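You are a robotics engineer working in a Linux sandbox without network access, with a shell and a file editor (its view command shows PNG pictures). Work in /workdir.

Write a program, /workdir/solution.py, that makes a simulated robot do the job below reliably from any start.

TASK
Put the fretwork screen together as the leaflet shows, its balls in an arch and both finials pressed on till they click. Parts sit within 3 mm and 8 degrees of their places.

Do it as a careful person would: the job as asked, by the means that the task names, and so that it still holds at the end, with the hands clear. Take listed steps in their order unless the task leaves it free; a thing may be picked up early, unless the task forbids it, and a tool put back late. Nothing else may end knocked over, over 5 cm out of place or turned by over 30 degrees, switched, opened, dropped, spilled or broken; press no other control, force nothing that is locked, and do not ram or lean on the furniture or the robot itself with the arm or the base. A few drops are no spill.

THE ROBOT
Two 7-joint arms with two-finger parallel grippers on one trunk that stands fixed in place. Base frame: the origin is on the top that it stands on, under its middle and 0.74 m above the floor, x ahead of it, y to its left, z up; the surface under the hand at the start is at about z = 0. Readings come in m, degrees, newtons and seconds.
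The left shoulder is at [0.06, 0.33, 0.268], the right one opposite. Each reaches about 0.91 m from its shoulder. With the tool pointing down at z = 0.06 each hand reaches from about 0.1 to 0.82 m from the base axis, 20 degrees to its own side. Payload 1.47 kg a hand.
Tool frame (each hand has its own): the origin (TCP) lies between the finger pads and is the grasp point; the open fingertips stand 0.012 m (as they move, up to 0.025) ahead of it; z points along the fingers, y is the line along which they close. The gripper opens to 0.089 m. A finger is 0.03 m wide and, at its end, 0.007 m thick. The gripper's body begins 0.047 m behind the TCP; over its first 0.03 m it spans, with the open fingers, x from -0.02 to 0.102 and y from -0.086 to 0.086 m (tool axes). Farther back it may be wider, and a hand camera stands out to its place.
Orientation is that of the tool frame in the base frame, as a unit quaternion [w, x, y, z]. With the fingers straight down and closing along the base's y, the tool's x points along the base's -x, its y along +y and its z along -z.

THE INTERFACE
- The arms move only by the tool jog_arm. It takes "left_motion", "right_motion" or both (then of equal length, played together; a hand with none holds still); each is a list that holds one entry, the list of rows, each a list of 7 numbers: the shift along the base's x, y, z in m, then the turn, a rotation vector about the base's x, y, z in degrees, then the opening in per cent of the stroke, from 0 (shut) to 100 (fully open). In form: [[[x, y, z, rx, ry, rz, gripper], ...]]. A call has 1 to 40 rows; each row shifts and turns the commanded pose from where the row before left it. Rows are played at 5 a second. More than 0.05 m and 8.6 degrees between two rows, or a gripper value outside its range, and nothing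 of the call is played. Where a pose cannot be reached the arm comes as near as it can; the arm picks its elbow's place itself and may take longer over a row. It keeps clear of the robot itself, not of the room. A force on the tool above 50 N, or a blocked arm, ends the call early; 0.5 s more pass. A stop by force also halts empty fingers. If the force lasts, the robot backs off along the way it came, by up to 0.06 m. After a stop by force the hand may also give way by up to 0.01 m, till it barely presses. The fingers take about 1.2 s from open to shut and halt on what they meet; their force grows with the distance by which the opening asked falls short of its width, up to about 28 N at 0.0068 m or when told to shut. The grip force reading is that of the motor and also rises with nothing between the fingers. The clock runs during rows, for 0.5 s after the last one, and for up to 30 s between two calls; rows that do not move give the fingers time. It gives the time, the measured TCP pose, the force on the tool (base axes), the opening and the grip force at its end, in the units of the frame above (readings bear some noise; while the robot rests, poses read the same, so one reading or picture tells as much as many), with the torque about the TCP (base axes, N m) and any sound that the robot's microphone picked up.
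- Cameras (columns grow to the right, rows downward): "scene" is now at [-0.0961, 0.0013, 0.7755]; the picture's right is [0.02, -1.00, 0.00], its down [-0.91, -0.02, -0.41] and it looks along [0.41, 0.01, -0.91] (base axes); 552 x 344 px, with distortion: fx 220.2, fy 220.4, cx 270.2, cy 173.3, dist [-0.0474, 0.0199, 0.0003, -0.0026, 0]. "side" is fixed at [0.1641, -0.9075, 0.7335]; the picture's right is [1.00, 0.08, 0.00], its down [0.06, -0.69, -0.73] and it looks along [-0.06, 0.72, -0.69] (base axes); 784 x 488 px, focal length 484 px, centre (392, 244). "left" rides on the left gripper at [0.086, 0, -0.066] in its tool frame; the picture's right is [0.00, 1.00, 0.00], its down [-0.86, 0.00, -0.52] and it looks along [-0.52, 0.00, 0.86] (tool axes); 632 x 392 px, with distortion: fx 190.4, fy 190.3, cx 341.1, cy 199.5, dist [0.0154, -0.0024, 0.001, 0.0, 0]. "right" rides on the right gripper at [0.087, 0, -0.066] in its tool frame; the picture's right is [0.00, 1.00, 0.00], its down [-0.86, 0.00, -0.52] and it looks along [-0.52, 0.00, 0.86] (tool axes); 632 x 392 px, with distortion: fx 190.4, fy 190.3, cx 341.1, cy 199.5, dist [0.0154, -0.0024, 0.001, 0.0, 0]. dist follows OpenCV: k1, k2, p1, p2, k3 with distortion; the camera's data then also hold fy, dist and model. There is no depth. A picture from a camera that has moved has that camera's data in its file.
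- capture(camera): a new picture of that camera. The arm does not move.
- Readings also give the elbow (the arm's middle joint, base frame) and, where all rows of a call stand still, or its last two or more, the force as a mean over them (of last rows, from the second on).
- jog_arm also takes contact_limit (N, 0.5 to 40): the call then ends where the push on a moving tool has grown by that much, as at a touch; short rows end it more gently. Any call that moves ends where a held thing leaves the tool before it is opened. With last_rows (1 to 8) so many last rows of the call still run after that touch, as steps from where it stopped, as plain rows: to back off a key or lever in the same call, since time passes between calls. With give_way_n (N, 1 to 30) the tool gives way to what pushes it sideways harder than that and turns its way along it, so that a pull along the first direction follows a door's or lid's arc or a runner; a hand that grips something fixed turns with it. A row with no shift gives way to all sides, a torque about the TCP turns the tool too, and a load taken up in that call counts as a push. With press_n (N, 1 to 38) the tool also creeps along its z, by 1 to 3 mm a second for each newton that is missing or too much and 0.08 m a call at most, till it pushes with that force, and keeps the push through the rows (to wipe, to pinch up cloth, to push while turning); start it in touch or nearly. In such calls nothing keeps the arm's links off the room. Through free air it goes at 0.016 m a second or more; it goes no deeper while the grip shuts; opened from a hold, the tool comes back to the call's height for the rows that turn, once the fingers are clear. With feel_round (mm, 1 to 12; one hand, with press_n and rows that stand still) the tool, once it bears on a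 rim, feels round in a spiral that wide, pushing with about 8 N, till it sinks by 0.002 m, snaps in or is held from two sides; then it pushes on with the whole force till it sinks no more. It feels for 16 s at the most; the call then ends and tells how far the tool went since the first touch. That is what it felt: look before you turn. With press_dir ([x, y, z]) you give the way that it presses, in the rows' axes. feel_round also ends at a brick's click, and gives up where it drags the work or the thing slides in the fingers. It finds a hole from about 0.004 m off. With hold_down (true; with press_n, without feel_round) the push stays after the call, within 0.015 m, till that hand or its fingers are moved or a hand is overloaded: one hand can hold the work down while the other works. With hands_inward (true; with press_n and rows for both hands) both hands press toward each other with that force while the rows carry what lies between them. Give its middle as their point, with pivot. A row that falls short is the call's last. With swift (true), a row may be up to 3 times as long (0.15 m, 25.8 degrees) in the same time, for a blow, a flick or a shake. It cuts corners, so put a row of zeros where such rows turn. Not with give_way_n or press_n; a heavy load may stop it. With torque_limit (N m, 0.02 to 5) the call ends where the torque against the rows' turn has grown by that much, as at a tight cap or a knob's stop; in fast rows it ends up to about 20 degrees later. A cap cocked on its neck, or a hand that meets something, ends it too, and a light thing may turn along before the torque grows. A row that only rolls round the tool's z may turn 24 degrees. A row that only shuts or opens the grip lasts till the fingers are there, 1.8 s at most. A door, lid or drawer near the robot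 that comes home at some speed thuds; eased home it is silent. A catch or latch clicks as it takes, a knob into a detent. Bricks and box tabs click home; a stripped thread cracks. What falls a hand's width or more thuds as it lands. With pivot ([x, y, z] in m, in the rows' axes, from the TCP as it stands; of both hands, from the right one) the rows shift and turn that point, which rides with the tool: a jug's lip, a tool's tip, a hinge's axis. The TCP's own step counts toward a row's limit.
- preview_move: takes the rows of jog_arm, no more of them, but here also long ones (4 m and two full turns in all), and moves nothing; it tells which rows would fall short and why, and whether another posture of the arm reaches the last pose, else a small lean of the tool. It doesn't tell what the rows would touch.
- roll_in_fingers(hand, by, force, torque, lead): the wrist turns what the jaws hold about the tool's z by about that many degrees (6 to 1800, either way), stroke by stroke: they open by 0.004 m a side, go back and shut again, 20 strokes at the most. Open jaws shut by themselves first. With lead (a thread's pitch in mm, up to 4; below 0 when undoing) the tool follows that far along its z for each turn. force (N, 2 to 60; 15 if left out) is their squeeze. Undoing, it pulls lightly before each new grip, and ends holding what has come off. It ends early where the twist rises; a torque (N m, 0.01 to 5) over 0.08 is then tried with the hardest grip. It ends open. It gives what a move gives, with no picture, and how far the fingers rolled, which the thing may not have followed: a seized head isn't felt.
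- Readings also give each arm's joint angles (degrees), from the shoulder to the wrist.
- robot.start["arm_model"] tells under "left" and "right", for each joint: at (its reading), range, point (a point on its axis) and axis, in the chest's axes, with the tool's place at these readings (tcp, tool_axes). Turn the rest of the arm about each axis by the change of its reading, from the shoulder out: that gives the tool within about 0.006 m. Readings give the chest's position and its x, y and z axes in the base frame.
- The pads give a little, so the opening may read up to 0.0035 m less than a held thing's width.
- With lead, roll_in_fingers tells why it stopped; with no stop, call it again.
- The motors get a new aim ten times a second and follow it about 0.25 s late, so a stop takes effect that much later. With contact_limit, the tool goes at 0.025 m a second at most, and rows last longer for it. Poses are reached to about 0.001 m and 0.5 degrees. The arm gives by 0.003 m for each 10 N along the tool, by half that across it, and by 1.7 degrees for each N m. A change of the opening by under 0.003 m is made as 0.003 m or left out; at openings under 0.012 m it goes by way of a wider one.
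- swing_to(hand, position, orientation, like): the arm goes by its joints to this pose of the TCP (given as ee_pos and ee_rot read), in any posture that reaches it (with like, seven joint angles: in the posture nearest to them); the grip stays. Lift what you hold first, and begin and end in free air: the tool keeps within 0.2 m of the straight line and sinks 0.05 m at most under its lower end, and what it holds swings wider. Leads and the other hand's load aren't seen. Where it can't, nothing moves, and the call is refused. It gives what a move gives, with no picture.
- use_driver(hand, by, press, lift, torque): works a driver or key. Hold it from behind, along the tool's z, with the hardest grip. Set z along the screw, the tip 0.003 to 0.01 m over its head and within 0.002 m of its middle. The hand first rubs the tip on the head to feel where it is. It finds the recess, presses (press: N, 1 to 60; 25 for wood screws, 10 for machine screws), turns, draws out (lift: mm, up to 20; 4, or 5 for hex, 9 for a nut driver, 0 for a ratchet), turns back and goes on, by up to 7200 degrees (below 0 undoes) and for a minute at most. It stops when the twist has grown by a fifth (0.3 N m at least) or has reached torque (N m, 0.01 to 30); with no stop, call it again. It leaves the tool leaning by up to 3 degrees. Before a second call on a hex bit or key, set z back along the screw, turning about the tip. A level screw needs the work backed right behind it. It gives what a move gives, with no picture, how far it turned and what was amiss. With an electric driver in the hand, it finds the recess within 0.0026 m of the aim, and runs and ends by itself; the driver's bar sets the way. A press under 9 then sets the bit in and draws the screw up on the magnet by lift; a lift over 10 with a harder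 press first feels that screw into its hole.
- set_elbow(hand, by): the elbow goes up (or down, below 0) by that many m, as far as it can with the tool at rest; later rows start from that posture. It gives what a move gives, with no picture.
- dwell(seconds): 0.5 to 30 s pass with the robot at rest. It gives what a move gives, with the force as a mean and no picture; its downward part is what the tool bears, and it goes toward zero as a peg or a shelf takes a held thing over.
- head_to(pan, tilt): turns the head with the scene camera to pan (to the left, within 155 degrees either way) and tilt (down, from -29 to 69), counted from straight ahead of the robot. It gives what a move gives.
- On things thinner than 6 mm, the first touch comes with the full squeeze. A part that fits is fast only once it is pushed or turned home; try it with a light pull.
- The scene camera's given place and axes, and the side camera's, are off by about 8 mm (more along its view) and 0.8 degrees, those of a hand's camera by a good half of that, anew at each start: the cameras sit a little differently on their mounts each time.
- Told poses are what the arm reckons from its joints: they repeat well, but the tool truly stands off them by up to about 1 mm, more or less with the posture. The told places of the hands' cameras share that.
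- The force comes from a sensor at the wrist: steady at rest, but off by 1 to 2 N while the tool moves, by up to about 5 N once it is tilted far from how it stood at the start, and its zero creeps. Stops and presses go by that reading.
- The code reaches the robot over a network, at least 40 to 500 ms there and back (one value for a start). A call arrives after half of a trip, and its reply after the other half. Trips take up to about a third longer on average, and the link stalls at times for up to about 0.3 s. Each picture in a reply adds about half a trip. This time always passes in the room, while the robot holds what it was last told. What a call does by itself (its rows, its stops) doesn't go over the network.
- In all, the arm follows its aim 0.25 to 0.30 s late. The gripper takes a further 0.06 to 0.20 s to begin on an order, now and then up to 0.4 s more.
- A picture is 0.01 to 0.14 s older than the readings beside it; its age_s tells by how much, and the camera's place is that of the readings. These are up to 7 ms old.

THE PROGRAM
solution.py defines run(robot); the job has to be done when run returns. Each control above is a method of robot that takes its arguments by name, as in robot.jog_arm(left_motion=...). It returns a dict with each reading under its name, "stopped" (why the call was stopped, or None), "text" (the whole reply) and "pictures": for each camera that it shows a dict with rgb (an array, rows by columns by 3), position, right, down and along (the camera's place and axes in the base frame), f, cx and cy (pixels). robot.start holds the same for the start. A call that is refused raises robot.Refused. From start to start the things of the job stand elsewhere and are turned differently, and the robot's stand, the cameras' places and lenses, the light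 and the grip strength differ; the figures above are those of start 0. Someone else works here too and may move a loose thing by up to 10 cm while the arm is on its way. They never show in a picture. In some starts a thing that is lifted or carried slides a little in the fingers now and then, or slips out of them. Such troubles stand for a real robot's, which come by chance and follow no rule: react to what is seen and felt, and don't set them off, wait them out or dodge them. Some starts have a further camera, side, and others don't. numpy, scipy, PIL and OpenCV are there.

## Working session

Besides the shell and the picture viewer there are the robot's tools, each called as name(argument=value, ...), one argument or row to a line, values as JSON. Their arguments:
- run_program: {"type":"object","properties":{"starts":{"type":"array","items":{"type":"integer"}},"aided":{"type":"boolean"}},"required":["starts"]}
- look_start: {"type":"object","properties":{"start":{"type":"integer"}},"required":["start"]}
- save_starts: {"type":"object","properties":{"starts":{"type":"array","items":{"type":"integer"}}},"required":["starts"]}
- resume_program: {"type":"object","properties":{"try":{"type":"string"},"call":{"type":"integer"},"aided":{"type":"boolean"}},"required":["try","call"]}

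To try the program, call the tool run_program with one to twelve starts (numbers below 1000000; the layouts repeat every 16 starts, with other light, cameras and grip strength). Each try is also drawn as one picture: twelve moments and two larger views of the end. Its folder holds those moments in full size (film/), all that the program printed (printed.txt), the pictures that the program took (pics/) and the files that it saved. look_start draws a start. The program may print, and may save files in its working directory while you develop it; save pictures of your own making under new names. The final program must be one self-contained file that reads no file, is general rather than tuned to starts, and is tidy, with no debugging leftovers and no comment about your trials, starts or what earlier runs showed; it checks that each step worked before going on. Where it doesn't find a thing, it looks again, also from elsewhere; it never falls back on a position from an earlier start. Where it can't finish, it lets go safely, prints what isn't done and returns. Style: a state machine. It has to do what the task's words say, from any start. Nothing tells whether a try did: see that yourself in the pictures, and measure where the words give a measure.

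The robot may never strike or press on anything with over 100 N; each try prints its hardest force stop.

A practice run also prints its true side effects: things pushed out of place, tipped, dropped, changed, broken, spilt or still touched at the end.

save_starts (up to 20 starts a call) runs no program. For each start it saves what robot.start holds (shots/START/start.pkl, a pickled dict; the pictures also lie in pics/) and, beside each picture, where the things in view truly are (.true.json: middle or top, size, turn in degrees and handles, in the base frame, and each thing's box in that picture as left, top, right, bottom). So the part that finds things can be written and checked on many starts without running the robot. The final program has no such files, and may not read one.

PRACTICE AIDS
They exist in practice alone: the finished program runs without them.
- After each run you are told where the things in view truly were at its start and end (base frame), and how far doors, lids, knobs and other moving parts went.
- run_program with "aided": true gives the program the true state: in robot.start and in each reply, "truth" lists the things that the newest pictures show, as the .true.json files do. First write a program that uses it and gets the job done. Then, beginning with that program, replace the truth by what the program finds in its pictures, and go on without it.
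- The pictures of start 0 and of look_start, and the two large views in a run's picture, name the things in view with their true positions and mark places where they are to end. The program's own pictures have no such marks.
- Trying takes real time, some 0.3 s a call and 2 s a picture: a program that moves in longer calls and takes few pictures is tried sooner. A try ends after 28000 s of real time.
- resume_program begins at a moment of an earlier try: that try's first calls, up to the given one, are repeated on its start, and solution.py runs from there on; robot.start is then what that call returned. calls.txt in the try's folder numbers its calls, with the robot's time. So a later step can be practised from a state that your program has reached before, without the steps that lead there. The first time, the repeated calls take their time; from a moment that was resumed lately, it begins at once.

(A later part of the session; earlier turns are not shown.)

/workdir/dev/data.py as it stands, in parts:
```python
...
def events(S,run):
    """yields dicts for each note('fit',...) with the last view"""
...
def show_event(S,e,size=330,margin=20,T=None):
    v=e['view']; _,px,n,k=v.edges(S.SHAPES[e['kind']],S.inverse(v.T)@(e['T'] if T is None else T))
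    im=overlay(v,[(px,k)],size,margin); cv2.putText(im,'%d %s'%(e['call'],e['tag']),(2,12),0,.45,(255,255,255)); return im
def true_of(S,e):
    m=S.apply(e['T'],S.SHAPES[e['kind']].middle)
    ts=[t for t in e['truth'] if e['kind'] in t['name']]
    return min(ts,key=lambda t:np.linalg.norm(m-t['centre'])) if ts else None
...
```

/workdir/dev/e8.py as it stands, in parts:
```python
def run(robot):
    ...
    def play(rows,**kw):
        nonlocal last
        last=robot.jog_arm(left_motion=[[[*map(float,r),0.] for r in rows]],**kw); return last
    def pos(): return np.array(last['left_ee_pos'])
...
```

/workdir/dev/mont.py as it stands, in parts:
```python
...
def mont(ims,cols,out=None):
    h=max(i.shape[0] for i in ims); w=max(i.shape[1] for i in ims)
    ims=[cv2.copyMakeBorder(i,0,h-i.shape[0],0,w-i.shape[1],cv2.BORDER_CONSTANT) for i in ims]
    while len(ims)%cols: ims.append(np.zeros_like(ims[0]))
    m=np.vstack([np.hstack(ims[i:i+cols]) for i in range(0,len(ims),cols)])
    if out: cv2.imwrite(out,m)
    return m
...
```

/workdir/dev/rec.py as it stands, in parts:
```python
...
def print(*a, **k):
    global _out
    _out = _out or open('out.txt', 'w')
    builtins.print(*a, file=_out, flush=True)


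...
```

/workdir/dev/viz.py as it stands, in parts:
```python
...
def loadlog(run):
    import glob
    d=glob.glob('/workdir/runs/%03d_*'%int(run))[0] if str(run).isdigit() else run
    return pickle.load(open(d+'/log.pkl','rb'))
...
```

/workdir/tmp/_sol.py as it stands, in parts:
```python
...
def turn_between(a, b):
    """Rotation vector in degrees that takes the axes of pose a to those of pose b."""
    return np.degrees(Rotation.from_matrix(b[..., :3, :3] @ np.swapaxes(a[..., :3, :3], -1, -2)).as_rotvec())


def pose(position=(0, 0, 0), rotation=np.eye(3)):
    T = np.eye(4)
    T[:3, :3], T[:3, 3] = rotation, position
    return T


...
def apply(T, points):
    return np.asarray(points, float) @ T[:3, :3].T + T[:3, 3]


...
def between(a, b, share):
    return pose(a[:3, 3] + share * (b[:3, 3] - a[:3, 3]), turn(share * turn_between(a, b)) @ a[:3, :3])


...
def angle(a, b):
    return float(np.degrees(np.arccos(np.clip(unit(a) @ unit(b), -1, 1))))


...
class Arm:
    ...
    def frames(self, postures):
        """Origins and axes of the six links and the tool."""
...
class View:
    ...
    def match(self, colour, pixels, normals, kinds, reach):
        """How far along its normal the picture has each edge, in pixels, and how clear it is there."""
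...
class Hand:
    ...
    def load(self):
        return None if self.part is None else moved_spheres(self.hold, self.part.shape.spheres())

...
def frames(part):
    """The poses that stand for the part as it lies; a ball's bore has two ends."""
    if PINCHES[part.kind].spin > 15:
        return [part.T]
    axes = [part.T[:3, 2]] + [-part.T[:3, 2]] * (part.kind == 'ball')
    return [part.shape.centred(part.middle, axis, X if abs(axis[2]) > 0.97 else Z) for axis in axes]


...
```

```bash
cd /workdir && cat > tmp/a3.py <<'E'
import sys; sys.path.insert(0,'/workdir/dev')
from data import *
S=build.load()
rows=[]
for run in sorted(glob.glob('/workdir/runs/*')):
    try: log=[x for x in loadlog(run) if x[0]!='note']
    except Exception: continue
    if log[0][0]!='start' or len(log[0])!=3: continue
    last=dict(log[0][2])
    if 'arm_model' not in last: continue
    arms={s:S.Arm(s,last) for s in('left','right')}
    for i,(n,kw,r) in enumerate(log):
        if n=='swing_to':
            s=kw['hand']; a=np.array(last[s+'_joint angles']); b=np.array(kw['like']); arm=arms[s]
            o,ax=arm.frames(np.linspace(a,b,21)); Ts=[S.pose(p,R) for p,R in zip(o[:,6],ax[:,6])]
            dev=max(np.linalg.norm(S.turn_between(S.between(Ts[0],Ts[-1],k/20),T)) for k,T in enumerate(Ts))
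            tilt0=max(S.angle(T[:3,2],Ts[0][:3,2]) for T in Ts); tiltend=S.angle(Ts[-1][:3,2],Ts[0][:3,2])
            rows.append(dict(run=run[-10:],i=i,ok=not isinstance(r,str),hold=last[s+'_grasp_force']>10,a=a,b=b,dev=dev,tilt=tilt0,tiltend=tiltend,down=[S.angle(T[:3,2],-S.Z) for T in Ts],err=None if isinstance(r,str) else np.abs(np.array(r[s+'_joint angles'])-b).max(),side=s,p=o[-1,6]))
        if n!='capture' and not isinstance(r,str): last.update(r)
pickle.dump(rows,open('tmp/swings.pkl','wb'))
for hold in (False,True):
    for flip in (False,True):
        rr=[r for r in rows if r['hold']==hold and (r['a'][5]*r['b'][5]<0)==flip]
        print('hold',hold,'flip',flip,len(rr),'refused',sum(not r['ok'] for r in rr))
for r in rows:
    if r['hold'] and r['ok'] and (r['a'][5]*r['b'][5]<0 or max(r['down'])>60): print(r['run'],r['i'],r['ok'],r['a'].round(),r['b'].round(),'dev %.0f tilt %.0f %.0f down %.0f %.0f %.0f err %.0f'%(r['dev'],r['tilt'],r['tiltend'],r['down'][0],max(r['down']),r['down'][-1],r['err']))
print()
bad=[r for r in rows if not r['ok']]
for r in bad[::7]+bad[-8:]: print(r['run'],r['i'],r['hold'],r['a'].round(),r['b'].round(),'dev %.0f tilt %.0f %.0f down %.0f %.0f %.0f'%(r['dev'],r['tilt'],r['tiltend'],r['down'][0],max(r['down']),r['down'][-1]))
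E
python3 tmp/a3.py
```

```text
hold False flip False 736 refused 1
hold False flip True 35 refused 0
hold True flip False 125 refused 66
hold True flip True 114 refused 112
12_start14 354 True [-24. -26.  12. 152.  43.  56. -19.] [   1.  -30.   24.  137.   77.   78. -101.] dev 6 tilt 41 41 down 30 63 63 err 0
12_start14 355 True [   1.  -30.   24.  137.   77.   78. -101.] [  18.   26.   22.  121.   68.   97. -143.] dev 5 tilt 54 54 down 63 92 92 err 1
12_start14 408 True [ 11.  16. -41. 142.  34. 117.   5.] [ 27. -26. -26. 140.  12. 110.  38.] dev 7 tilt 53 53 down 90 90 52 err 2
12_start14 434 True [ 40. -64.   2. 155.   2.  89.  71.] [ 14. -56.   1. 105.   1.  70.  35.] dev 8 tilt 61 61 down 0 61 61 err 1
12_start14 435 True [ 13. -56.   1. 105.   2.  70.  34.] [-12. -47.   0.  55.   0.  50.   0.] dev 6 tilt 66 66 down 61 122 122 err 0
019_start0 286 True [ -4. -22.  11. 116. 145. -60. -49.] [-25. -15.  71.  86. 137. -60. -84.] dev 2 tilt 40 40 down 45 68 68 err 4
019_start0 287 True [-21. -13.  70.  87. 133. -61. -82.] [ -9. -33.  51. 116.  85.   5. -29.] dev 15 tilt 46 46 down 68 92 84 err 63
019_start0 311 True [ 62. -29.   8. 114. 113. -31. -79.] [ 32. -39. -14. 120. 127. -71. -33.] dev 7 tilt 77 77 down 84 84 51 err 1
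019_start0 341 True [ -8. -20.  13. 115. 148. -59. -13.] [-29. -14.  73.  86. 139. -59. -51.] dev 2 tilt 39 39 down 43 65 65 err 5
019_start0 343 True [-24. -12.  71.  87. 135. -60. -48.] [ -2. -21.  59. 110.  74. -13.  -6.] dev 11 tilt 51 51 down 65 92 88 err 37
019_start0 351 True [ 15. -24.  46. 108. 112. -16. -46.] [ -2.   2.  75. 114. 132. -42. -63.] dev 2 tilt 47 47 down 88 88 43 err 7
019_start0 449 True [-108.   26.  138.  138.  122.  -20.  -18.] [-102.   25.  147.  133.   97.   19.    6.] dev 5 tilt 49 49 down 48 77 77 err 7
019_start0 450 True [-95.  27. 142. 132.  96.  16.   6.] [-85.  -7. 158. 110.   3.  64.  73.] dev 19 tilt 77 77 down 77 77 0 err 7
019_start0 644 True [ 87. -70.   0. 138. 151. -88. -65.] [ 80. -26. -16. 135.  83. -27. -49.] dev 14 tilt 37 36 down 37 73 72 err 5
019_start3 95 True [107. -22. -50. 134. 167. -63.  53.] [100. -15. -35. 121.  98. -14.  46.] dev 8 tilt 70 70 down 6 68 68 err 2
019_start3 117 True [106. -36. -30. 126. 110. -33.  28.] [ 96. -44. -30. 150. 150. -51.  47.] dev 2 tilt 46 46 down 68 68 22 err 2
019_start5 97 True [  8. -29.  26.  82.   7.  72.  12.] [ 12. -47.   0.  55.   0.  50.   0.] dev 3 tilt 71 71 down 53 122 122 err 2
019_start8 545 True [-115.    0.  100.  134. -127.  -60.  -95.] [-102.   16.  126.  120. -103.  -86.  -81.] dev 3 tilt 57 57 down 44 89 89 err 7
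019_start8 549 True [ -95.   19.  121.  119. -105.  -82.  -80.] [ -88.  -41.  146.   66. -158.  -79.  -59.] dev 7 tilt 89 89 down 89 89 0 err 7

010_start0 71 False [-49. -25. 118. 125.  22.  56. 145.] [-76.  50. 147. 177. -45.  55. 110.] dev 15 tilt 16 16 down 11 18 11
019_start0 293 True [ 54. -14.   9. 105. 103. -23. -69.] [ 27. -20.   5. 136.  35.  24. -91.] dev 12 tilt 41 41 down 84 85 45
019_start0 303 True [ 58. -21.   8. 110. 109. -27. -74.] [ 32. -19.  17. 141.  21.  43.  29.] dev 27 tilt 70 70 down 84 86 19
019_start0 344 True [ -9. -21.  64. 101. 111. -11. -42.] [ 10. -50.  25. 131.  46.  52.  20.] dev 15 tilt 40 40 down 89 89 50
019_start0 374 True [-77.  18. 134. 125. 114. -32. -65.] [-72.   5. 137. 117.  60.  16.  48.] dev 18 tilt 42 42 down 52 67 60
019_start0 382 True [-77.  18. 134. 125. 114. -32. -65.] [ -32.   32.   98.  106.   24.   39. -131.] dev 5 tilt 63 63 down 52 78 62
019_start0 391 True [-77.  28. 141. 127. 114. -42. -66.] [-74.  11. 138. 118.  64.   7. -86.] dev 5 tilt 39 39 down 52 72 68
019_start0 404 True [-78.  43. 160. 124. 123. -67. -73.] [-111.   35.  131.  138.  152.  -69.  135.] dev 177 tilt 52 52 down 52 52 0
019_start0 590 True [ 71. -49. -32. 176. 125. -30. -26.] [ 71. -40. -19. 162.  61.  17. -24.] dev 9 tilt 39 39 down 27 57 55
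019_start0 600 True [ 79. -40. -28. 170. 106. -30. -35.] [  90.   22.  -50.  131.   28.   38. -101.] dev 15 tilt 37 37 down 37 41 0
019_start0 611 True [ 85. -63. -21. 164. 130. -56. -56.] [ 79. -23. -27. 147.  73. -10. -59.] dev 9 tilt 23 22 down 37 58 56
019_start0 620 True [ 87. -69. -15. 159. 137. -66. -60.] [ 80. -26. -24. 145.  76. -15. -46.] dev 11 tilt 27 26 down 37 63 61
019_start0 629 True [ 87. -71.  -9. 153. 143. -74. -62.] [ 80. -27. -21. 142.  79. -20. -77.] dev 11 tilt 30 30 down 37 66 65
019_start0 638 True [ 87. -71.  -4. 146. 148. -82. -64.] [ 87. -25. -25. 139.  86. -22. -81.] dev 10 tilt 29 29 down 37 65 64
019_start0 648 True [ 75. -26. -13. 135.  83. -25. -47.] [ 86.  21. -46. 131.  25.  37. -38.] dev 11 tilt 73 73 down 73 73 0
019_start0 657 True [ 78. -34. -10. 136.  99. -30. -63.] [ 70.  -9. -16. 134.  55.   2. -91.] dev 4 tilt 24 24 down 73 73 54
019_start0 668 True [ 84. -49.  -4. 136. 115. -46. -79.] [ 79. -16. -19. 134.  65.  -5. -70.] dev 7 tilt 19 19 down 73 76 64
019_start3 97 True [100. -15. -35. 121. 101. -14.  43.] [ 98.  -5. -28. 116.  52.  25.  66.] dev 7 tilt 37 37 down 68 71 55
019_start3 105 True [100. -15. -35. 121. 101. -14.  43.] [139.  14. -69. 111.  15.  65.  19.] dev 15 tilt 68 68 down 68 69 0
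019_start3 114 True [106. -27. -34. 124. 106. -24.  34.] [122.  -6. -52. 117.  60.  20.  56.] dev 7 tilt 36 36 down 68 72 60
019_start3 174 True [ 98. -42. -32. 143. 144. -40. -13.] [119. -14. -51. 127.  79.  13.  33.] dev 12 tilt 32 32 down 38 65 63
019_start3 185 True [ 97. -54. -23. 137. 149. -58. -16.] [ 96. -24. -26. 116.  74.   0.   4.] dev 15 tilt 48 48 down 38 86 85
019_start3 223 True [114. -22. -43. 141. 112. -23.  -5.] [128.  -4. -57. 126.  63.  21.  23.] dev 8 tilt 30 30 down 45 56 51
019_start3 232 True [115. -34. -39. 141. 117. -34. -12.] [113. -14. -43. 127.  65.  11.   6.] dev 8 tilt 29 29 down 45 65 62
019_start3 241 True [115. -42. -34. 141. 122. -44. -17.] [132.  -8. -65. 118.  55.  18.  12.] dev 13 tilt 28 27 down 45 67 59
019_start8 524 True [-82.  -6. 111. 139. -94. -27.  40.] [-66.  -9. 114. 125. -45.  33.  14.] dev 9 tilt 42 42 down 41 45 40
019_start8 518 True [ -81.  -36.  112.  153. -142.  -54.  140.] [ -94.  -29.  104.  143. -164.  -64.   33.] dev 1 tilt 5 5 down 30 35 35
019_start8 520 True [-120.  -14.   84.  136. -142.  -58.   85.] [ -80.   15.  133.  132. -161.  -41.  -66.] dev 179 tilt 18 18 down 18 30 30
019_start8 522 True [-82.  -6. 111. 139. -94. -27.  40.] [-83.  -6. 132. 125. -47.  34.  16.] dev 9 tilt 40 40 down 41 44 38
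019_start8 523 True [-82.  -6. 111. 139. -94. -27.  40.] [-69.  -4. 122. 128. -53.  31.   8.] dev 8 tilt 36 36 down 41 44 40
019_start8 524 True [-82.  -6. 111. 139. -94. -27.  40.] [-66.  -9. 114. 125. -45.  33.  14.] dev 9 tilt 42 42 down 41 45 40
019_start8 546 True [ -95.   19.  121.  119. -105.  -82.  -80.] [-86.   4. 135. 116. -49. -12. -50.] dev 5 tilt 58 58 down 89 93 76
019_start8 547 True [ -95.   19.  121.  119. -105.  -82.  -80.] [ -46.   24.  103.  115.  -69.   -6. -111.] dev 12 tilt 46 46 down 89 94 77
019_start8 548 True [ -95.   19.  121.  119. -105.  -82.  -80.] [ -45.   21.  100.  115.  -65.   -8. -114.] dev 12 tilt 48 48 down 89 94 76
```

```bash
cd /workdir && cat > tmp/a4.py <<'E'
import sys; sys.path.insert(0,'/workdir/dev')
from data import *
import collections,re
S=build.load()
seen=collections.Counter()
for run in sorted(glob.glob('/workdir/runs/01*')):
    try: log=[x for x in loadlog(run) if x[0]!='note']
    except Exception: continue
    if log[0][0]!='start' or len(log[0])!=3: continue
    last=dict(log[0][2])
    for i,(n,kw,r) in enumerate(log):
        if n in('jog_arm','swing_to') and not isinstance(r,str):
            extra=[l for l in r['text'].split('\n') if not re.match(r'(clock|left_|right_|chest|head pan|left joints|right joints)',l) and 'changed by as much' not in l]
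            for l in extra:
                k=re.sub(r'[\d.]+','#',l); seen[k]+=1
                s=kw.get('hand') or ('left' if 'left_motion' in kw else 'right')
                if seen[k]<5: print(run[-10:],i,n,l,r[s+'_ee_pos'],np.round(r[s+'_joint angles']))
            last.update(r)
for k,v in seen.items(): print(v,k)
print(last['arm_model']['left']['range'])
E
python3 tmp/a4.py
```

```text
012_start1 141 jog_arm the left tool went since the first touch: [-0.0068, 0.0007, -0.0013] [0.1811, -0.0993, 0.1596] [  49.    0.   25.  128.   -2.   51. -134.]
12_start14 120 jog_arm the left tool went since the first touch: [0.0045, -0.0001, -0.0014] [0.1948, -0.1026, 0.1402] [ 26.   5.  46. 128.  -4.  49. -15.]
12_start14 182 jog_arm the left tool went since the first touch: [0.0003, -0.0007, -0.0173] [0.1901, -0.2066, 0.1433] [ 24.  20.  53. 120. -22.  34.   0.]
12_start14 182 jog_arm stopped in row 5 (left hand): it sank and bears again, or is held from two sides; the commanded pose is now the measured one [0.1901, -0.2066, 0.1433] [ 24.  20.  53. 120. -22.  34.   0.]
12_start14 376 jog_arm heard: snap [0.1896, 0.1065, 0.233] [  39.   -4.   34.  120.    2.   63. -138.]
12_start14 421 jog_arm heard: snap [0.1913, -0.2047, 0.2327] [ 40. -66.   3. 162.   2.  84.  70.]
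012_start9 81 jog_arm the left tool went since the first touch: [-0.006, 0.0002, -0.0012] [0.185, -0.1016, 0.1601] [ 32.   0.  41. 129.   2.  50. -78.]
019_start0 675 jog_arm right hand out of reach, approached as far as the arm can: row 19 (row 19: the arm would meet the robot's body; short by 0.005 m and 0.0 degrees) [0.3209, -0.092, 0.2056] [  22.  -51.   37.  175.  175.   22. -113.]
019_start0 676 jog_arm right hand out of reach, approached as far as the arm can: row 1 (row 1: the arm would meet the robot's body; short by 0.005 m and 0.0 degrees) [0.3209, -0.0919, 0.2058] [  22.  -51.   37.  175.  175.   22. -113.]
019_start0 677 jog_arm heard: thud [0.3209, -0.0919, 0.2058] [  22.  -51.   37.  175.  175.   22. -113.]
019_start0 678 jog_arm right hand out of reach, approached as far as the arm can: row 1 (row 1: the arm would meet the robot's body; short by 0.008 m and 0.0 degrees) [0.3209, -0.0919, 0.2058] [  22.  -51.   37.  175.  175.   22. -113.]
019_start3 123 jog_arm left hand out of reach, approached as far as the arm can: row 5 (row 5: the arm would meet the robot's body; short by 0.006 m and 0.0 degrees) [0.1838, 0.2559, 0.1883] [ 58. -35. -16. 154. 170. -60.  48.]
019_start3 129 jog_arm left hand out of reach, approached as far as the arm can: row 4 (row 4: the arm would meet the robot's body; short by 0.006 m and 0.0 degrees) [0.1834, 0.2553, 0.1962] [ 56. -36. -14. 153. 170. -62.  48.]
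019_start3 135 jog_arm left hand out of reach, approached as far as the arm can: row 4 (row 4: the arm would meet the robot's body; short by 0.007 m and 0.0 degrees) [0.184, 0.2557, 0.1971] [ 56. -35. -15. 153. 171. -62.  47.]
019_start3 146 jog_arm left hand out of reach, approached as far as the arm can: row 2 (row 2: the arm would meet the robot's body; short by 0.005 m and 0.0 degrees) [0.1837, 0.2561, 0.1606] [ 60. -33. -18. 157. 168. -55.  50.]
019_start5 94 jog_arm heard: thud [0.2176, -0.023, 0.3121] [  4. -12.  52. 109.  15.  93.  23.]
019_start5 94 jog_arm stopped in row 14 (left hand): the held thing left the tool; the commanded pose is now the measured one [0.2176, -0.023, 0.3121] [  4. -12.  52. 109.  15.  93.  23.]
019_start8 206 jog_arm heard: thud [0.2185, 0.011, 0.3148] [  20.  -30.   34.  125.   16.   81. -107.]
019_start8 206 jog_arm stopped in row 20 (left hand): the held thing left the tool; the commanded pose is now the measured one [0.2185, 0.011, 0.3148] [  20.  -30.   34.  125.   16.   81. -107.]
019_start8 429 jog_arm heard: thud [0.1982, 0.0503, 0.13] [ 15.  16.  42. 122.  21.  70.  47.]
019_start8 517 jog_arm right hand out of reach, approached as far as the arm can: row 3 (row 3: the arm would meet the robot's body; short by 0.005 m and 0.0 degrees) [0.1255, -0.2434, 0.0425] [ -81.  -36.  112.  153. -142.  -54.  140.]
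2 the left tool went since the first touch: [-#, #, -#]
2 the left tool went since the first touch: [#, -#, -#]
1 stopped in row # (left hand): it sank and bears again, or is held from two sides; the commanded pose is now the measured one
2 heard: snap
4 right hand out of reach, approached as far as the arm can: row # (row #: the arm would meet the robot's body; short by # m and # degrees)
4 heard: thud
4 left hand out of reach, approached as far as the arm can: row # (row #: the arm would meet the robot's body; short by # m and # degrees)
2 stopped in row # (left hand): the held thing left the tool; the commanded pose is now the measured one
[[-175.0, 175.0], [-116.0, 118.0], [-175.0, 175.0], [-3.0, 181.0], [-175.0, 175.0], [-95.0, 178.0], [-175.0, 175.0]]
```

```bash
cd /workdir && sed -n 42,135p runs/019_start5/out.txt | cut -c1-170 | grep -v "small finial"
```

```text
   sight low spindle q0.81 n283 moved [ 0.1  0.4 -0.4] turned [-0.  -0.1 -1.7]
== place ('low spindle', -0.1) clock 164.8 cpu 45 call 93
   heard thud
   stopped: stopped in row 14 (left hand): the held thing left the tool; the commanded pose is now the measured one [ 0.2176 -0.023   0.3121] [-0.2 -0.2 -0.2]
Setback: the left hand did not get through: stopped in row 14 (left hand): the held thing left the tool; the commanded pose is now the measured one
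== recover ('low spindle', -0.1) clock 168.5 cpu 46 call 94
== choose ('low spindle', -0.1) clock 169.9 cpu 46 call 95
== search ('low spindle', -0.1) clock 169.9 cpu 46 call 95
   review top rail [ 0.295 -0.112  0.009] q0.88
   upright low spindle [0.3061 0.1236] [np.float64(0.31), np.float64(0.3), np.float64(0.26), np.float64(0.24)] 0
== choose ('low spindle', -0.1) clock 189.4 cpu 46 call 107
== fetch ('low spindle', -0.1) clock 196.3 cpu 49 call 109
   take low spindle left style (15, 1) cost 237 opening 0.034 yaw 75 q [-31. -51.  47. 148.  50.  81.  65.]
   sight low spindle q0.01 n8 moved [-1.3  0.4 -0. ] turned [-0.  -0.1  0. ]
Setback: the low spindle is no longer where it was
== recover ('low spindle', -0.1) clock 204.8 cpu 49 call 113
== choose ('low spindle', -0.1) clock 206.0 cpu 49 call 114
== search ('low spindle', -0.1) clock 206.0 cpu 49 call 114
   review middle spindle [0.259 0.277 0.085] q0.92
   review middle spindle [0.27  0.336 0.085] q0.92
   review post [0.313 0.16  0.095] q0.73
   review top rail [ 0.295 -0.112  0.009] q0.75
   upright low spindle [0.3424 0.2742] [np.float64(0.34), np.float64(0.3), np.float64(0.25), np.float64(0.21)] 90
== choose ('low spindle', -0.1) clock 222.6 cpu 50 call 124
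== fetch ('low spindle', -0.1) clock 222.6 cpu 52 call 124
   take low spindle left style (15, 0) cost 138 opening 0.034 yaw 60 q [-34. -37.  35. 148.  33.  77.  42.]
   sight low spindle q0.71 n84 moved [ 0.1  0.1 -0. ] turned [ 0.2  0.4 -0.2]
   sight low spindle q0.67 n158 moved [-0.2 -0.3  0. ] turned [-0. -0. -0.]
== place ('low spindle', -0.1) clock 240.5 cpu 52 call 134
   set low spindle cost 0 drop -0.000 tool z [-0.26 -0.07 -0.96] x [ 0.93  0.25 -0.27] q [49. 27. 29. 86.  3. 69. 89.]
   hold low spindle q0.68  q0.68 n125 gap 0.0119 moved [0.1 1.  0.4] turned [-0.2 -0.   0. ]
   rail q0.91 n183 moved [ 0.1  0.7 -0.1] turned [-0.06 -0.01  0.08]
   lowered: short -0.0006 lateral [ 0.1 -0.4] force [ 0.1 -2.5  0.7]
== check ('low spindle', -0.1) clock 259.1 cpu 53 call 144
   check low spindle q0.57 n142 off [-0.9  0.6 -0.9]
== choose ('low spindle', -0.1) clock 259.1 cpu 53 call 145
== fetch ('middle spindle', -0.05) clock 259.1 cpu 54 call 145
   take middle spindle left style (0, 0) cost 116 opening 0.034 yaw 15 q [  5. -58.   8. 164.   7.  75.  22.]
   sight middle spindle q0.85 n133 moved [-0.8  0.2 -0.2] turned [-0.2  0.   0. ]
   sight middle spindle q0.82 n273 moved [-0.2  0.2 -0.2] turned [-0.1 -0.1 -2. ]
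== place ('middle spindle', -0.05) clock 275.9 cpu 55 call 155
   set middle spindle cost 0 drop 0.000 tool z [ 0. -0. -1.] x [ 0.87 -0.5   0.  ] q [ 26.  25.  59.  99. -22.  69.  62.]
   hold middle spindle q0.71  q0.71 n112 gap 0.0119 moved [0.3 1.1 0.4] turned [-0.2  0.3  0. ]
   rail q0.91 n157 moved [ 0.3  0.7 -0.2] turned [-0.04 -0.01 -0.06]
   lowered: short -0.0010 lateral [0.3 0.1] force [-0.5 -1.5  1.6]
== check ('middle spindle', -0.05) clock 295.2 cpu 56 call 164
   check middle spindle q0.63 n133 off [-0.1  1.5 -1.4]
== choose ('middle spindle', -0.05) clock 295.2 cpu 56 call 165
== fetch ('low spindle', 0.1) clock 295.2 cpu 57 call 165
   take low spindle left style (45, 2) cost 309 opening 0.034 yaw -75 q [-14.   2.  54. 126. -25.  92. -26.]
   sight low spindle q0.29 n130 moved [-3.4 -1.7 -0. ] turned [ 0.  -0.1  0. ]
Setback: the low spindle is no longer where it was
== recover ('low spindle', 0.1) clock 302.2 cpu 57 call 169
== choose ('low spindle', 0.1) clock 303.4 cpu 57 call 170
== search ('low spindle', 0.1) clock 303.4 cpu 57 call 170
   review middle spindle [0.27  0.336 0.085] q0.63
   review post [0.313 0.16  0.095] q0.76
   review post [0.341 0.308 0.095] q0.79
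   review block [0.29  0.241 0.013] q0.81
== choose ('low spindle', 0.1) clock 319.0 cpu 58 call 180
== search ('low spindle', 0.1) clock 319.0 cpu 58 call 180
   review middle spindle [0.27  0.336 0.085] q0.86
   review post [0.313 0.16  0.095] q0.77
   review post [0.341 0.308 0.095] q0.78
   review block [0.29  0.241 0.013] q0.66
   review top rail [ 0.295 -0.112  0.009] q0.85
   review board [ 0.23  -0.511  0.006] q0.70
   review ball [ 0.341 -0.482  0.016] q0.90
   review ball [ 0.338 -0.418  0.017] q0.89
   review finial [ 0.137 -0.552  0.012] q0.83
   review ball [ 0.185 -0.658  0.016] q0.82
   review ball [ 0.2   -0.367  0.019] q0.72
   review ball [ 0.105 -0.636  0.016] q0.83
   review finial [ 0.271 -0.671  0.011] q0.77
   upright low spindle [ 0.3121 -0.0528] [np.float64(0.18), np.float64(0.14), np.float64(0.15), np.float64(0.15)] 0
== choose ('low spindle', 0.1) clock 346.9 cpu 63 call 200
== search ('low spindle', 0.1) clock 346.9 cpu 63 call 200
   review middle spindle [0.27  0.336 0.085] q0.89
   review block [0.29  0.241 0.013] q0.75
   review top rail [ 0.295 -0.112  0.009] q0.84
   review board [ 0.23  -0.511  0.006] q0.92
   review finial [ 0.137 -0.552  0.012] q0.84
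   review ball [ 0.185 -0.658  0.016] q0.87
   review ball [ 0.2   -0.367  0.019] q0.84
   review ball [ 0.105 -0.636  0.016] q0.93
   upright low spindle [0.2643 0.3246] [np.float64(0.55), np.float64(0.69), np.float64(0.57), np.float64(0.06)] 89
== choose ('low spindle', 0.1) clock 387.7 cpu 66 call 225
Setback: there is no room to grip the middle spindle
== recover ('low spindle', 0.1) clock 387.7 cpu 69 call 225
== choose ('low spindle', 0.1) clock 395.7 cpu 69 call 226
== search ('low spindle', 0.1) clock 395.7 cpu 69 call 226
   review post [0.313 0.16  0.095] q0.73
   review post [0.341 0.308 0.095] q0.71
   review low spindle [0.265 0.325 0.086] q0.05
```

```bash
cd /workdir && sed -n 108,272p runs/019_start8/out.txt | cut -c1-170 | grep -vE "small finial|review|== choose|== recover" | head -130
```

```text
   sight post q0.73 n231 moved [-0.1  0.2 -0.3] turned [-0.1 -0.  -0.8]
== place ('post', -0.155) clock 408.3 cpu 59 call 205
   heard thud
   stopped: stopped in row 20 (left hand): the held thing left the tool; the commanded pose is now the measured one [0.2185 0.011  0.3148] [0.1 0.1 0.1]
Setback: the left hand did not get through: stopped in row 20 (left hand): the held thing left the tool; the commanded pose is now the measured one
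== search ('post', -0.155) clock 414.8 cpu 60 call 207
   upright post [0.3068 0.0416] [np.float64(0.1), np.float64(0.08), np.float64(0.11), np.float64(0.17)] 39
== fetch ('post', -0.155) clock 429.8 cpu 62 call 217
   take post left style (0, 0) cost 59 opening 0.050 yaw 115 q [-18. -40. -28. 152. -19.  66.  83.]
   sight post q0.63 n116 moved [ 0.3 -0.1  0. ] turned [0.1 0.2 2.5]
   sight post q0.66 n231 moved [-0.2  0.7 -0.2] turned [-0.  -0.1 -0.3]
== place ('post', -0.155) clock 447.2 cpu 62 call 225
   set post cost 9 drop 0.004 tool z [-0. -0. -1.] x [ 1. -0. -0.] q [ 20.  -5.  52. 121.   5.  62.  70.]
   hold post q0.67  q0.67 n116 gap 0.0279 moved [-0.6  1.4  0.3] turned [ 0.1 -1.   0. ]
   rail q0.80 n74 moved [ 1.1  0.3 -0.1] turned [ 0.01 -0.    0.07]
   lowered: short 0.0001 lateral [-0.1 -0.1] force [-2.5 -1.2  0.3]
== check ('post', -0.155) clock 468.8 cpu 63 call 234
   check post q0.59 n114 off [ 1.1  0.2 -1.4]
Setback: there is no room to grip the post
== search ('post', -0.155) clock 468.8 cpu 63 call 235
   upright post [0.226  0.0036] [np.float64(0.18), np.float64(0.15), np.float64(0.16), np.float64(0.1)] 30
Setback: there is no room to grip the post
== search ('post', -0.155) clock 490.6 cpu 65 call 246
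   upright post [0.2635 0.1195] [np.float64(0.23), np.float64(0.21), np.float64(0.18), np.float64(0.08)] 89
Setback: there is no room to grip the post
== search ('post', -0.155) clock 511.2 cpu 66 call 256
   upright post [0.2643 0.1229] [np.float64(0.27), np.float64(0.26), np.float64(0.19), np.float64(0.12)] 67
Setback: there is no room to grip the post
== search ('post', -0.155) clock 531.2 cpu 67 call 266
   upright post [0.2634 0.1214] [np.float64(0.28), np.float64(0.26), np.float64(0.19), np.float64(0.13)] 84
Setback: there is no room to grip the post
== search ('post', -0.155) clock 551.3 cpu 69 call 276
   upright post [0.2631 0.1224] [np.float64(0.28), np.float64(0.26), np.float64(0.2), np.float64(0.14)] 13
Setback: there is no room to grip the post
== search ('post', -0.155) clock 571.4 cpu 71 call 286
   upright post [0.2641 0.1235] [np.float64(0.27), np.float64(0.26), np.float64(0.19), np.float64(0.12)] 2
== search ('post', -0.155) clock 587.2 cpu 72 call 295
   upright post [ 0.2258 -0.0856] [np.float64(0.16), np.float64(0.18), np.float64(0.17), np.float64(0.14)] 89
== fetch ('post', 0.155) clock 628.3 cpu 77 call 317
   take post left style (-90, 1) cost 287 opening 0.050 yaw 22 q [-60. -31. 102. 132.  42.  49.  36.]
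   sight post q0.36 n125 moved [ 1.1  1.  -0.8] turned [-0.3  0.4 -0.2]
Setback: the post is no longer where it was
== search ('post', 0.155) clock 639.1 cpu 77 call 322
   upright post [ 0.2374 -0.04  ] [np.float64(0.12), np.float64(0.11), np.float64(0.1), np.float64(0.11)] 46
Setback: there is no room to grip the post
== search ('post', 0.155) clock 660.6 cpu 79 call 333
   upright post [0.2622 0.1184] [np.float64(0.24), np.float64(0.21), np.float64(0.18), np.float64(0.09)] 83
Setback: there is no room to grip the post
== search ('post', 0.155) clock 680.5 cpu 80 call 343
   upright post [0.264  0.1224] [np.float64(0.27), np.float64(0.25), np.float64(0.2), np.float64(0.12)] 88
Setback: there is no room to grip the post
== search ('post', 0.155) clock 700.5 cpu 82 call 353
   upright post [0.2645 0.1222] [np.float64(0.28), np.float64(0.25), np.float64(0.19), np.float64(0.13)] 89
== search ('post', 0.155) clock 716.2 cpu 83 call 362
   upright post [0.226  0.0168] [np.float64(0.18), np.float64(0.18), np.float64(0.15), np.float64(0.15)] 53
== fetch ('post', 0.155) clock 758.2 cpu 88 call 384
   take post left style (90, 1) cost 233 opening 0.050 yaw -158 q [  30.    6.   14.  135.   -2.   38. -112.]
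   sight post q0.92 n99 moved [-0.1  1.6 -1.4] turned [ 0.3  0.2 -0.3]
   sight post q0.86 n183 moved [-0.   0.3  0.4] turned [ 0.7  0.5 -0.1]
== place ('post', 0.155) clock 777.3 cpu 88 call 394
   set post cost 0 drop -0.000 tool z [-1.  0. -0.] x [ 0. -0. -1.] q [ 18.  19.  -2. 126.  19. 124.  10.]
   hold post q0.62  q0.62 n78 gap 0.0279 moved [0.  1.4 0. ] turned [ 0.  -0.1  0. ]
   rail q0.00 n0 moved [0. 0. 0.] turned [0. 0. 0.]
   stopped: stopped in row 14 (left hand): the force on the tool changed by as much as was asked; the commanded pose now lies on the row's line, as far along as the tool 
   lowered: short 0.0013 lateral [ 0.4 -0.2] force [-0.2 -2.3  0.3]
== check ('post', 0.155) clock 799.6 cpu 89 call 403
   check post q0.73 n97 off [-0.6  0.6  0.3]
== fetch ('ball', 0.0) clock 807.5 cpu 90 call 407
   take ball right style (30, 1) cost 206 opening 0.057 yaw -166 q [-48. -26.  53. 162.  11.  70. 155.]
   sight ball q0.74 n76 moved [-1.1  1.2  0.7] turned [-1.2  2.2  1.3]
   sight ball q0.72 n132 moved [0.2 0.2 1.4] turned [-0.3 -0.8 -0.3]
== place ('ball', 0.0) clock 827.1 cpu 90 call 418
   set ball cost 59 drop -0.000 tool z [-0.5  -0.   -0.87] x [ 0.87  0.   -0.5 ] q [ 12.   0.  44. 120.  25.  79.  47.]
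   hold ball q0.35 SLID q0.51 n44 gap 0.0343 moved [-1.   1.  -2.2] turned [ 0.5  6.2 -0.1]
   rail q0.57 n26 moved [ 0.3  0.3 -0.1] turned [-0.   -0.01 -0.1 ]
   bearer q0.72 n138 tip moved [-1.4 -0.1  0. ]
   set ball cost 50 drop 0.000 tool z [-0.59 -0.01 -0.81] x [ 0.81 -0.   -0.59] q [ 12.   6.  43. 117.  25.  82.  47.]
   hold ball q0.42  q0.42 n38 gap 0.0343 moved [ 0.2 -0.3  0.1] turned [ 0.6  1.2 -0.5]
   rail q0.61 n25 moved [0.4 0.5 0. ] turned [ 0.   -0.02 -0.09]
   bearer q0.71 n137 tip moved [-1.6 -0.4  0. ]
   lowered: short -0.0006 lateral [-0.  -0.3] force [0.4 0.  1.1]
   heard thud
== check ('ball', 0.0) clock 855.2 cpu 92 call 430
   check ball q0.06 n54 off [-0.2  1.5  0.4]
   check ball q0.03 n61 off [-0.4  0.7  0.7]
   check ball q0.02 n59 off [-0.7 -0.5  0.8]
   check ball q0.04 n65 off [0.1 0.2 0.4]
   check ball q0.07 n61 off [ 0.9 -0.5 -1.1]
Setback: the ball is not in its seat
```

View /workdir/runs/019_start5/film.png

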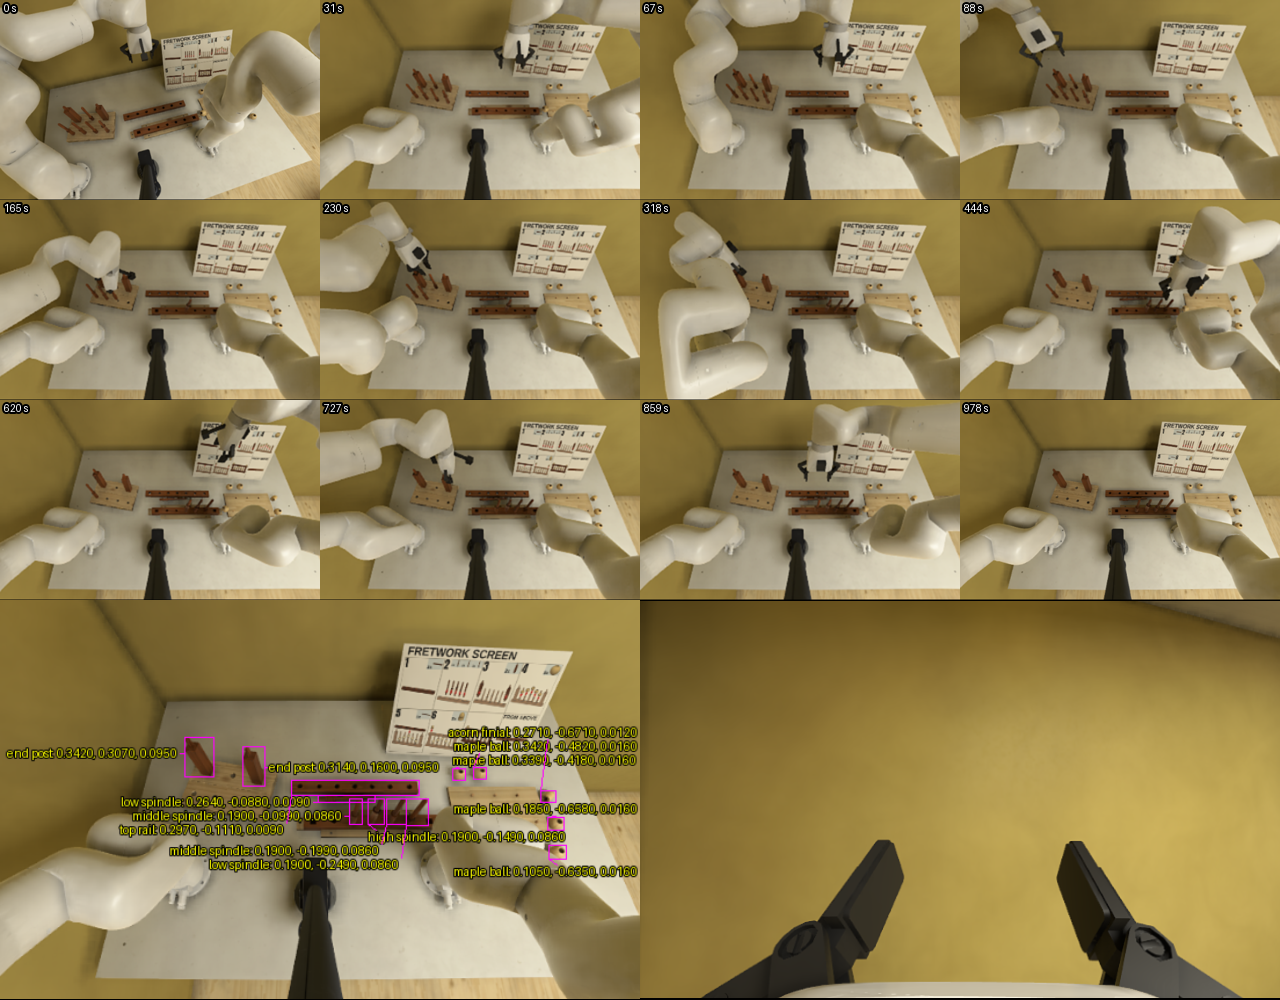

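```bash
cd /workdir && cat > tmp/a1.py <<'E'
import sys; sys.path.insert(0,'/workdir/dev')
from data import *
S=build.load()
ims=[]
for e in events(S,'/workdir/runs/019_start8'):
    if 405<e['call']<432 and e['tag'] in('hold','sight','check','bearer'):
        t=true_of(S,e)
        print(e['call'],e['tag'],t and (t['name'],t['centre'],t['yaw'],t['tilt']), S.apply(e['T'],S.SHAPES[e['kind']].middle), e['T'][:3,2])
        ims.append(show_event(S,e,330,50))
cv2.imwrite('tmp/o.png',mont(ims,4))
log=[x for x in loadlog('/workdir/runs/019_start8') if x[0]!='note']
for i in range(412,431):
    n,kw,r=log[i]
    if n!='capture': print(i,n,r.get('right_ee_pos'),r.get('right_wrist_force'),r.get('right_finger_gap'),r.get('right_grasp_force'),r.get('heard'))
E
python3 tmp/a1.py
```

```text
412 sight ('maple ball', [0.168, -0.361, 0.017], -106.0, 115) [ 0.1666 -0.3599  0.0178] [0.8874 0.2555 0.3838]
414 sight ('maple ball', [0.168, -0.361, 0.017], -106.0, 115) [ 0.1667 -0.3598  0.0192] [0.8831 0.2535 0.3948]
421 hold ('maple ball', [0.184, 0.048, 0.204], 33.0, 179) [0.1869 0.0473 0.2053] [-0.1115 -0.005   0.9937]
421 bearer ('high spindle', [0.191, 0.051, 0.086], -109.0, 0) [0.1883 0.0501 0.0855] [-0.0064 -0.0041  1.    ]
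424 hold ('maple ball', [0.184, 0.05, 0.202], 33.0, 172) [0.1871 0.0496 0.2029] [-0.0203 -0.0123  0.9997]
424 bearer ('high spindle', [0.191, 0.051, 0.086], -109.0, 0) [0.1884 0.0501 0.0855] [-0.008  -0.0061  0.9999]
431 check ('maple ball', [0.095, 0.075, 0.016], -137.0, 0) [0.1888 0.051  0.1194] [-0.001  0.003  1.   ]
413 jog_arm [0.1768, -0.3559, 0.0318] [1.1, 0.1, 1.1] 0.0575 0.1 None
415 jog_arm [0.1777, -0.3568, 0.0332] [0.8, 0.1, 0.7] 0.0575 0.1 None
416 jog_arm [0.1767, -0.3572, 0.034] [0.9, -0.1, 0.6] 0.0575 0.0 None
417 jog_arm [0.1766, -0.357, 0.0339] [1.1, 0.3, 1.2] 0.0343 28.2 None
418 jog_arm [0.1769, -0.3563, 0.0643] [0.9, 0.1, 0.5] 0.0343 27.5 None
419 jog_arm [0.1983, 0.0485, 0.2179] [0.9, 0.1, 0.9] 0.0343 27.6 None
420 jog_arm [0.1985, 0.0484, 0.2183] [0.8, 0.0, 0.9] 0.0343 27.9 None
422 jog_arm [0.1998, 0.0505, 0.2145] [0.7, 0.0, 0.9] 0.0343 27.5 None
423 jog_arm [0.1997, 0.0505, 0.2144] [0.7, 0.0, 0.9] 0.0343 28.0 None
425 jog_arm [0.1982, 0.0506, 0.1975] [0.8, 0.0, 0.7] 0.0343 27.8 None
426 jog_arm [0.1984, 0.0506, 0.1975] [0.6, 0.1, 0.7] 0.0343 27.9 None
427 jog_arm [0.1982, 0.0506, 0.1988] [0.7, 0.0, 0.7] 0.0343 27.8 None
428 jog_arm [0.1983, 0.0503, 0.1301] [0.4, 0.0, 1.1] 0.0343 28.3 None
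429 jog_arm [0.1982, 0.0503, 0.13] [1.0, -0.2, 0.9] 0.0496 0.1 thud
430 jog_arm [0.2341, 0.0517, 0.1784] [0.9, -0.2, 0.5] 0.0496 0.1 None
```

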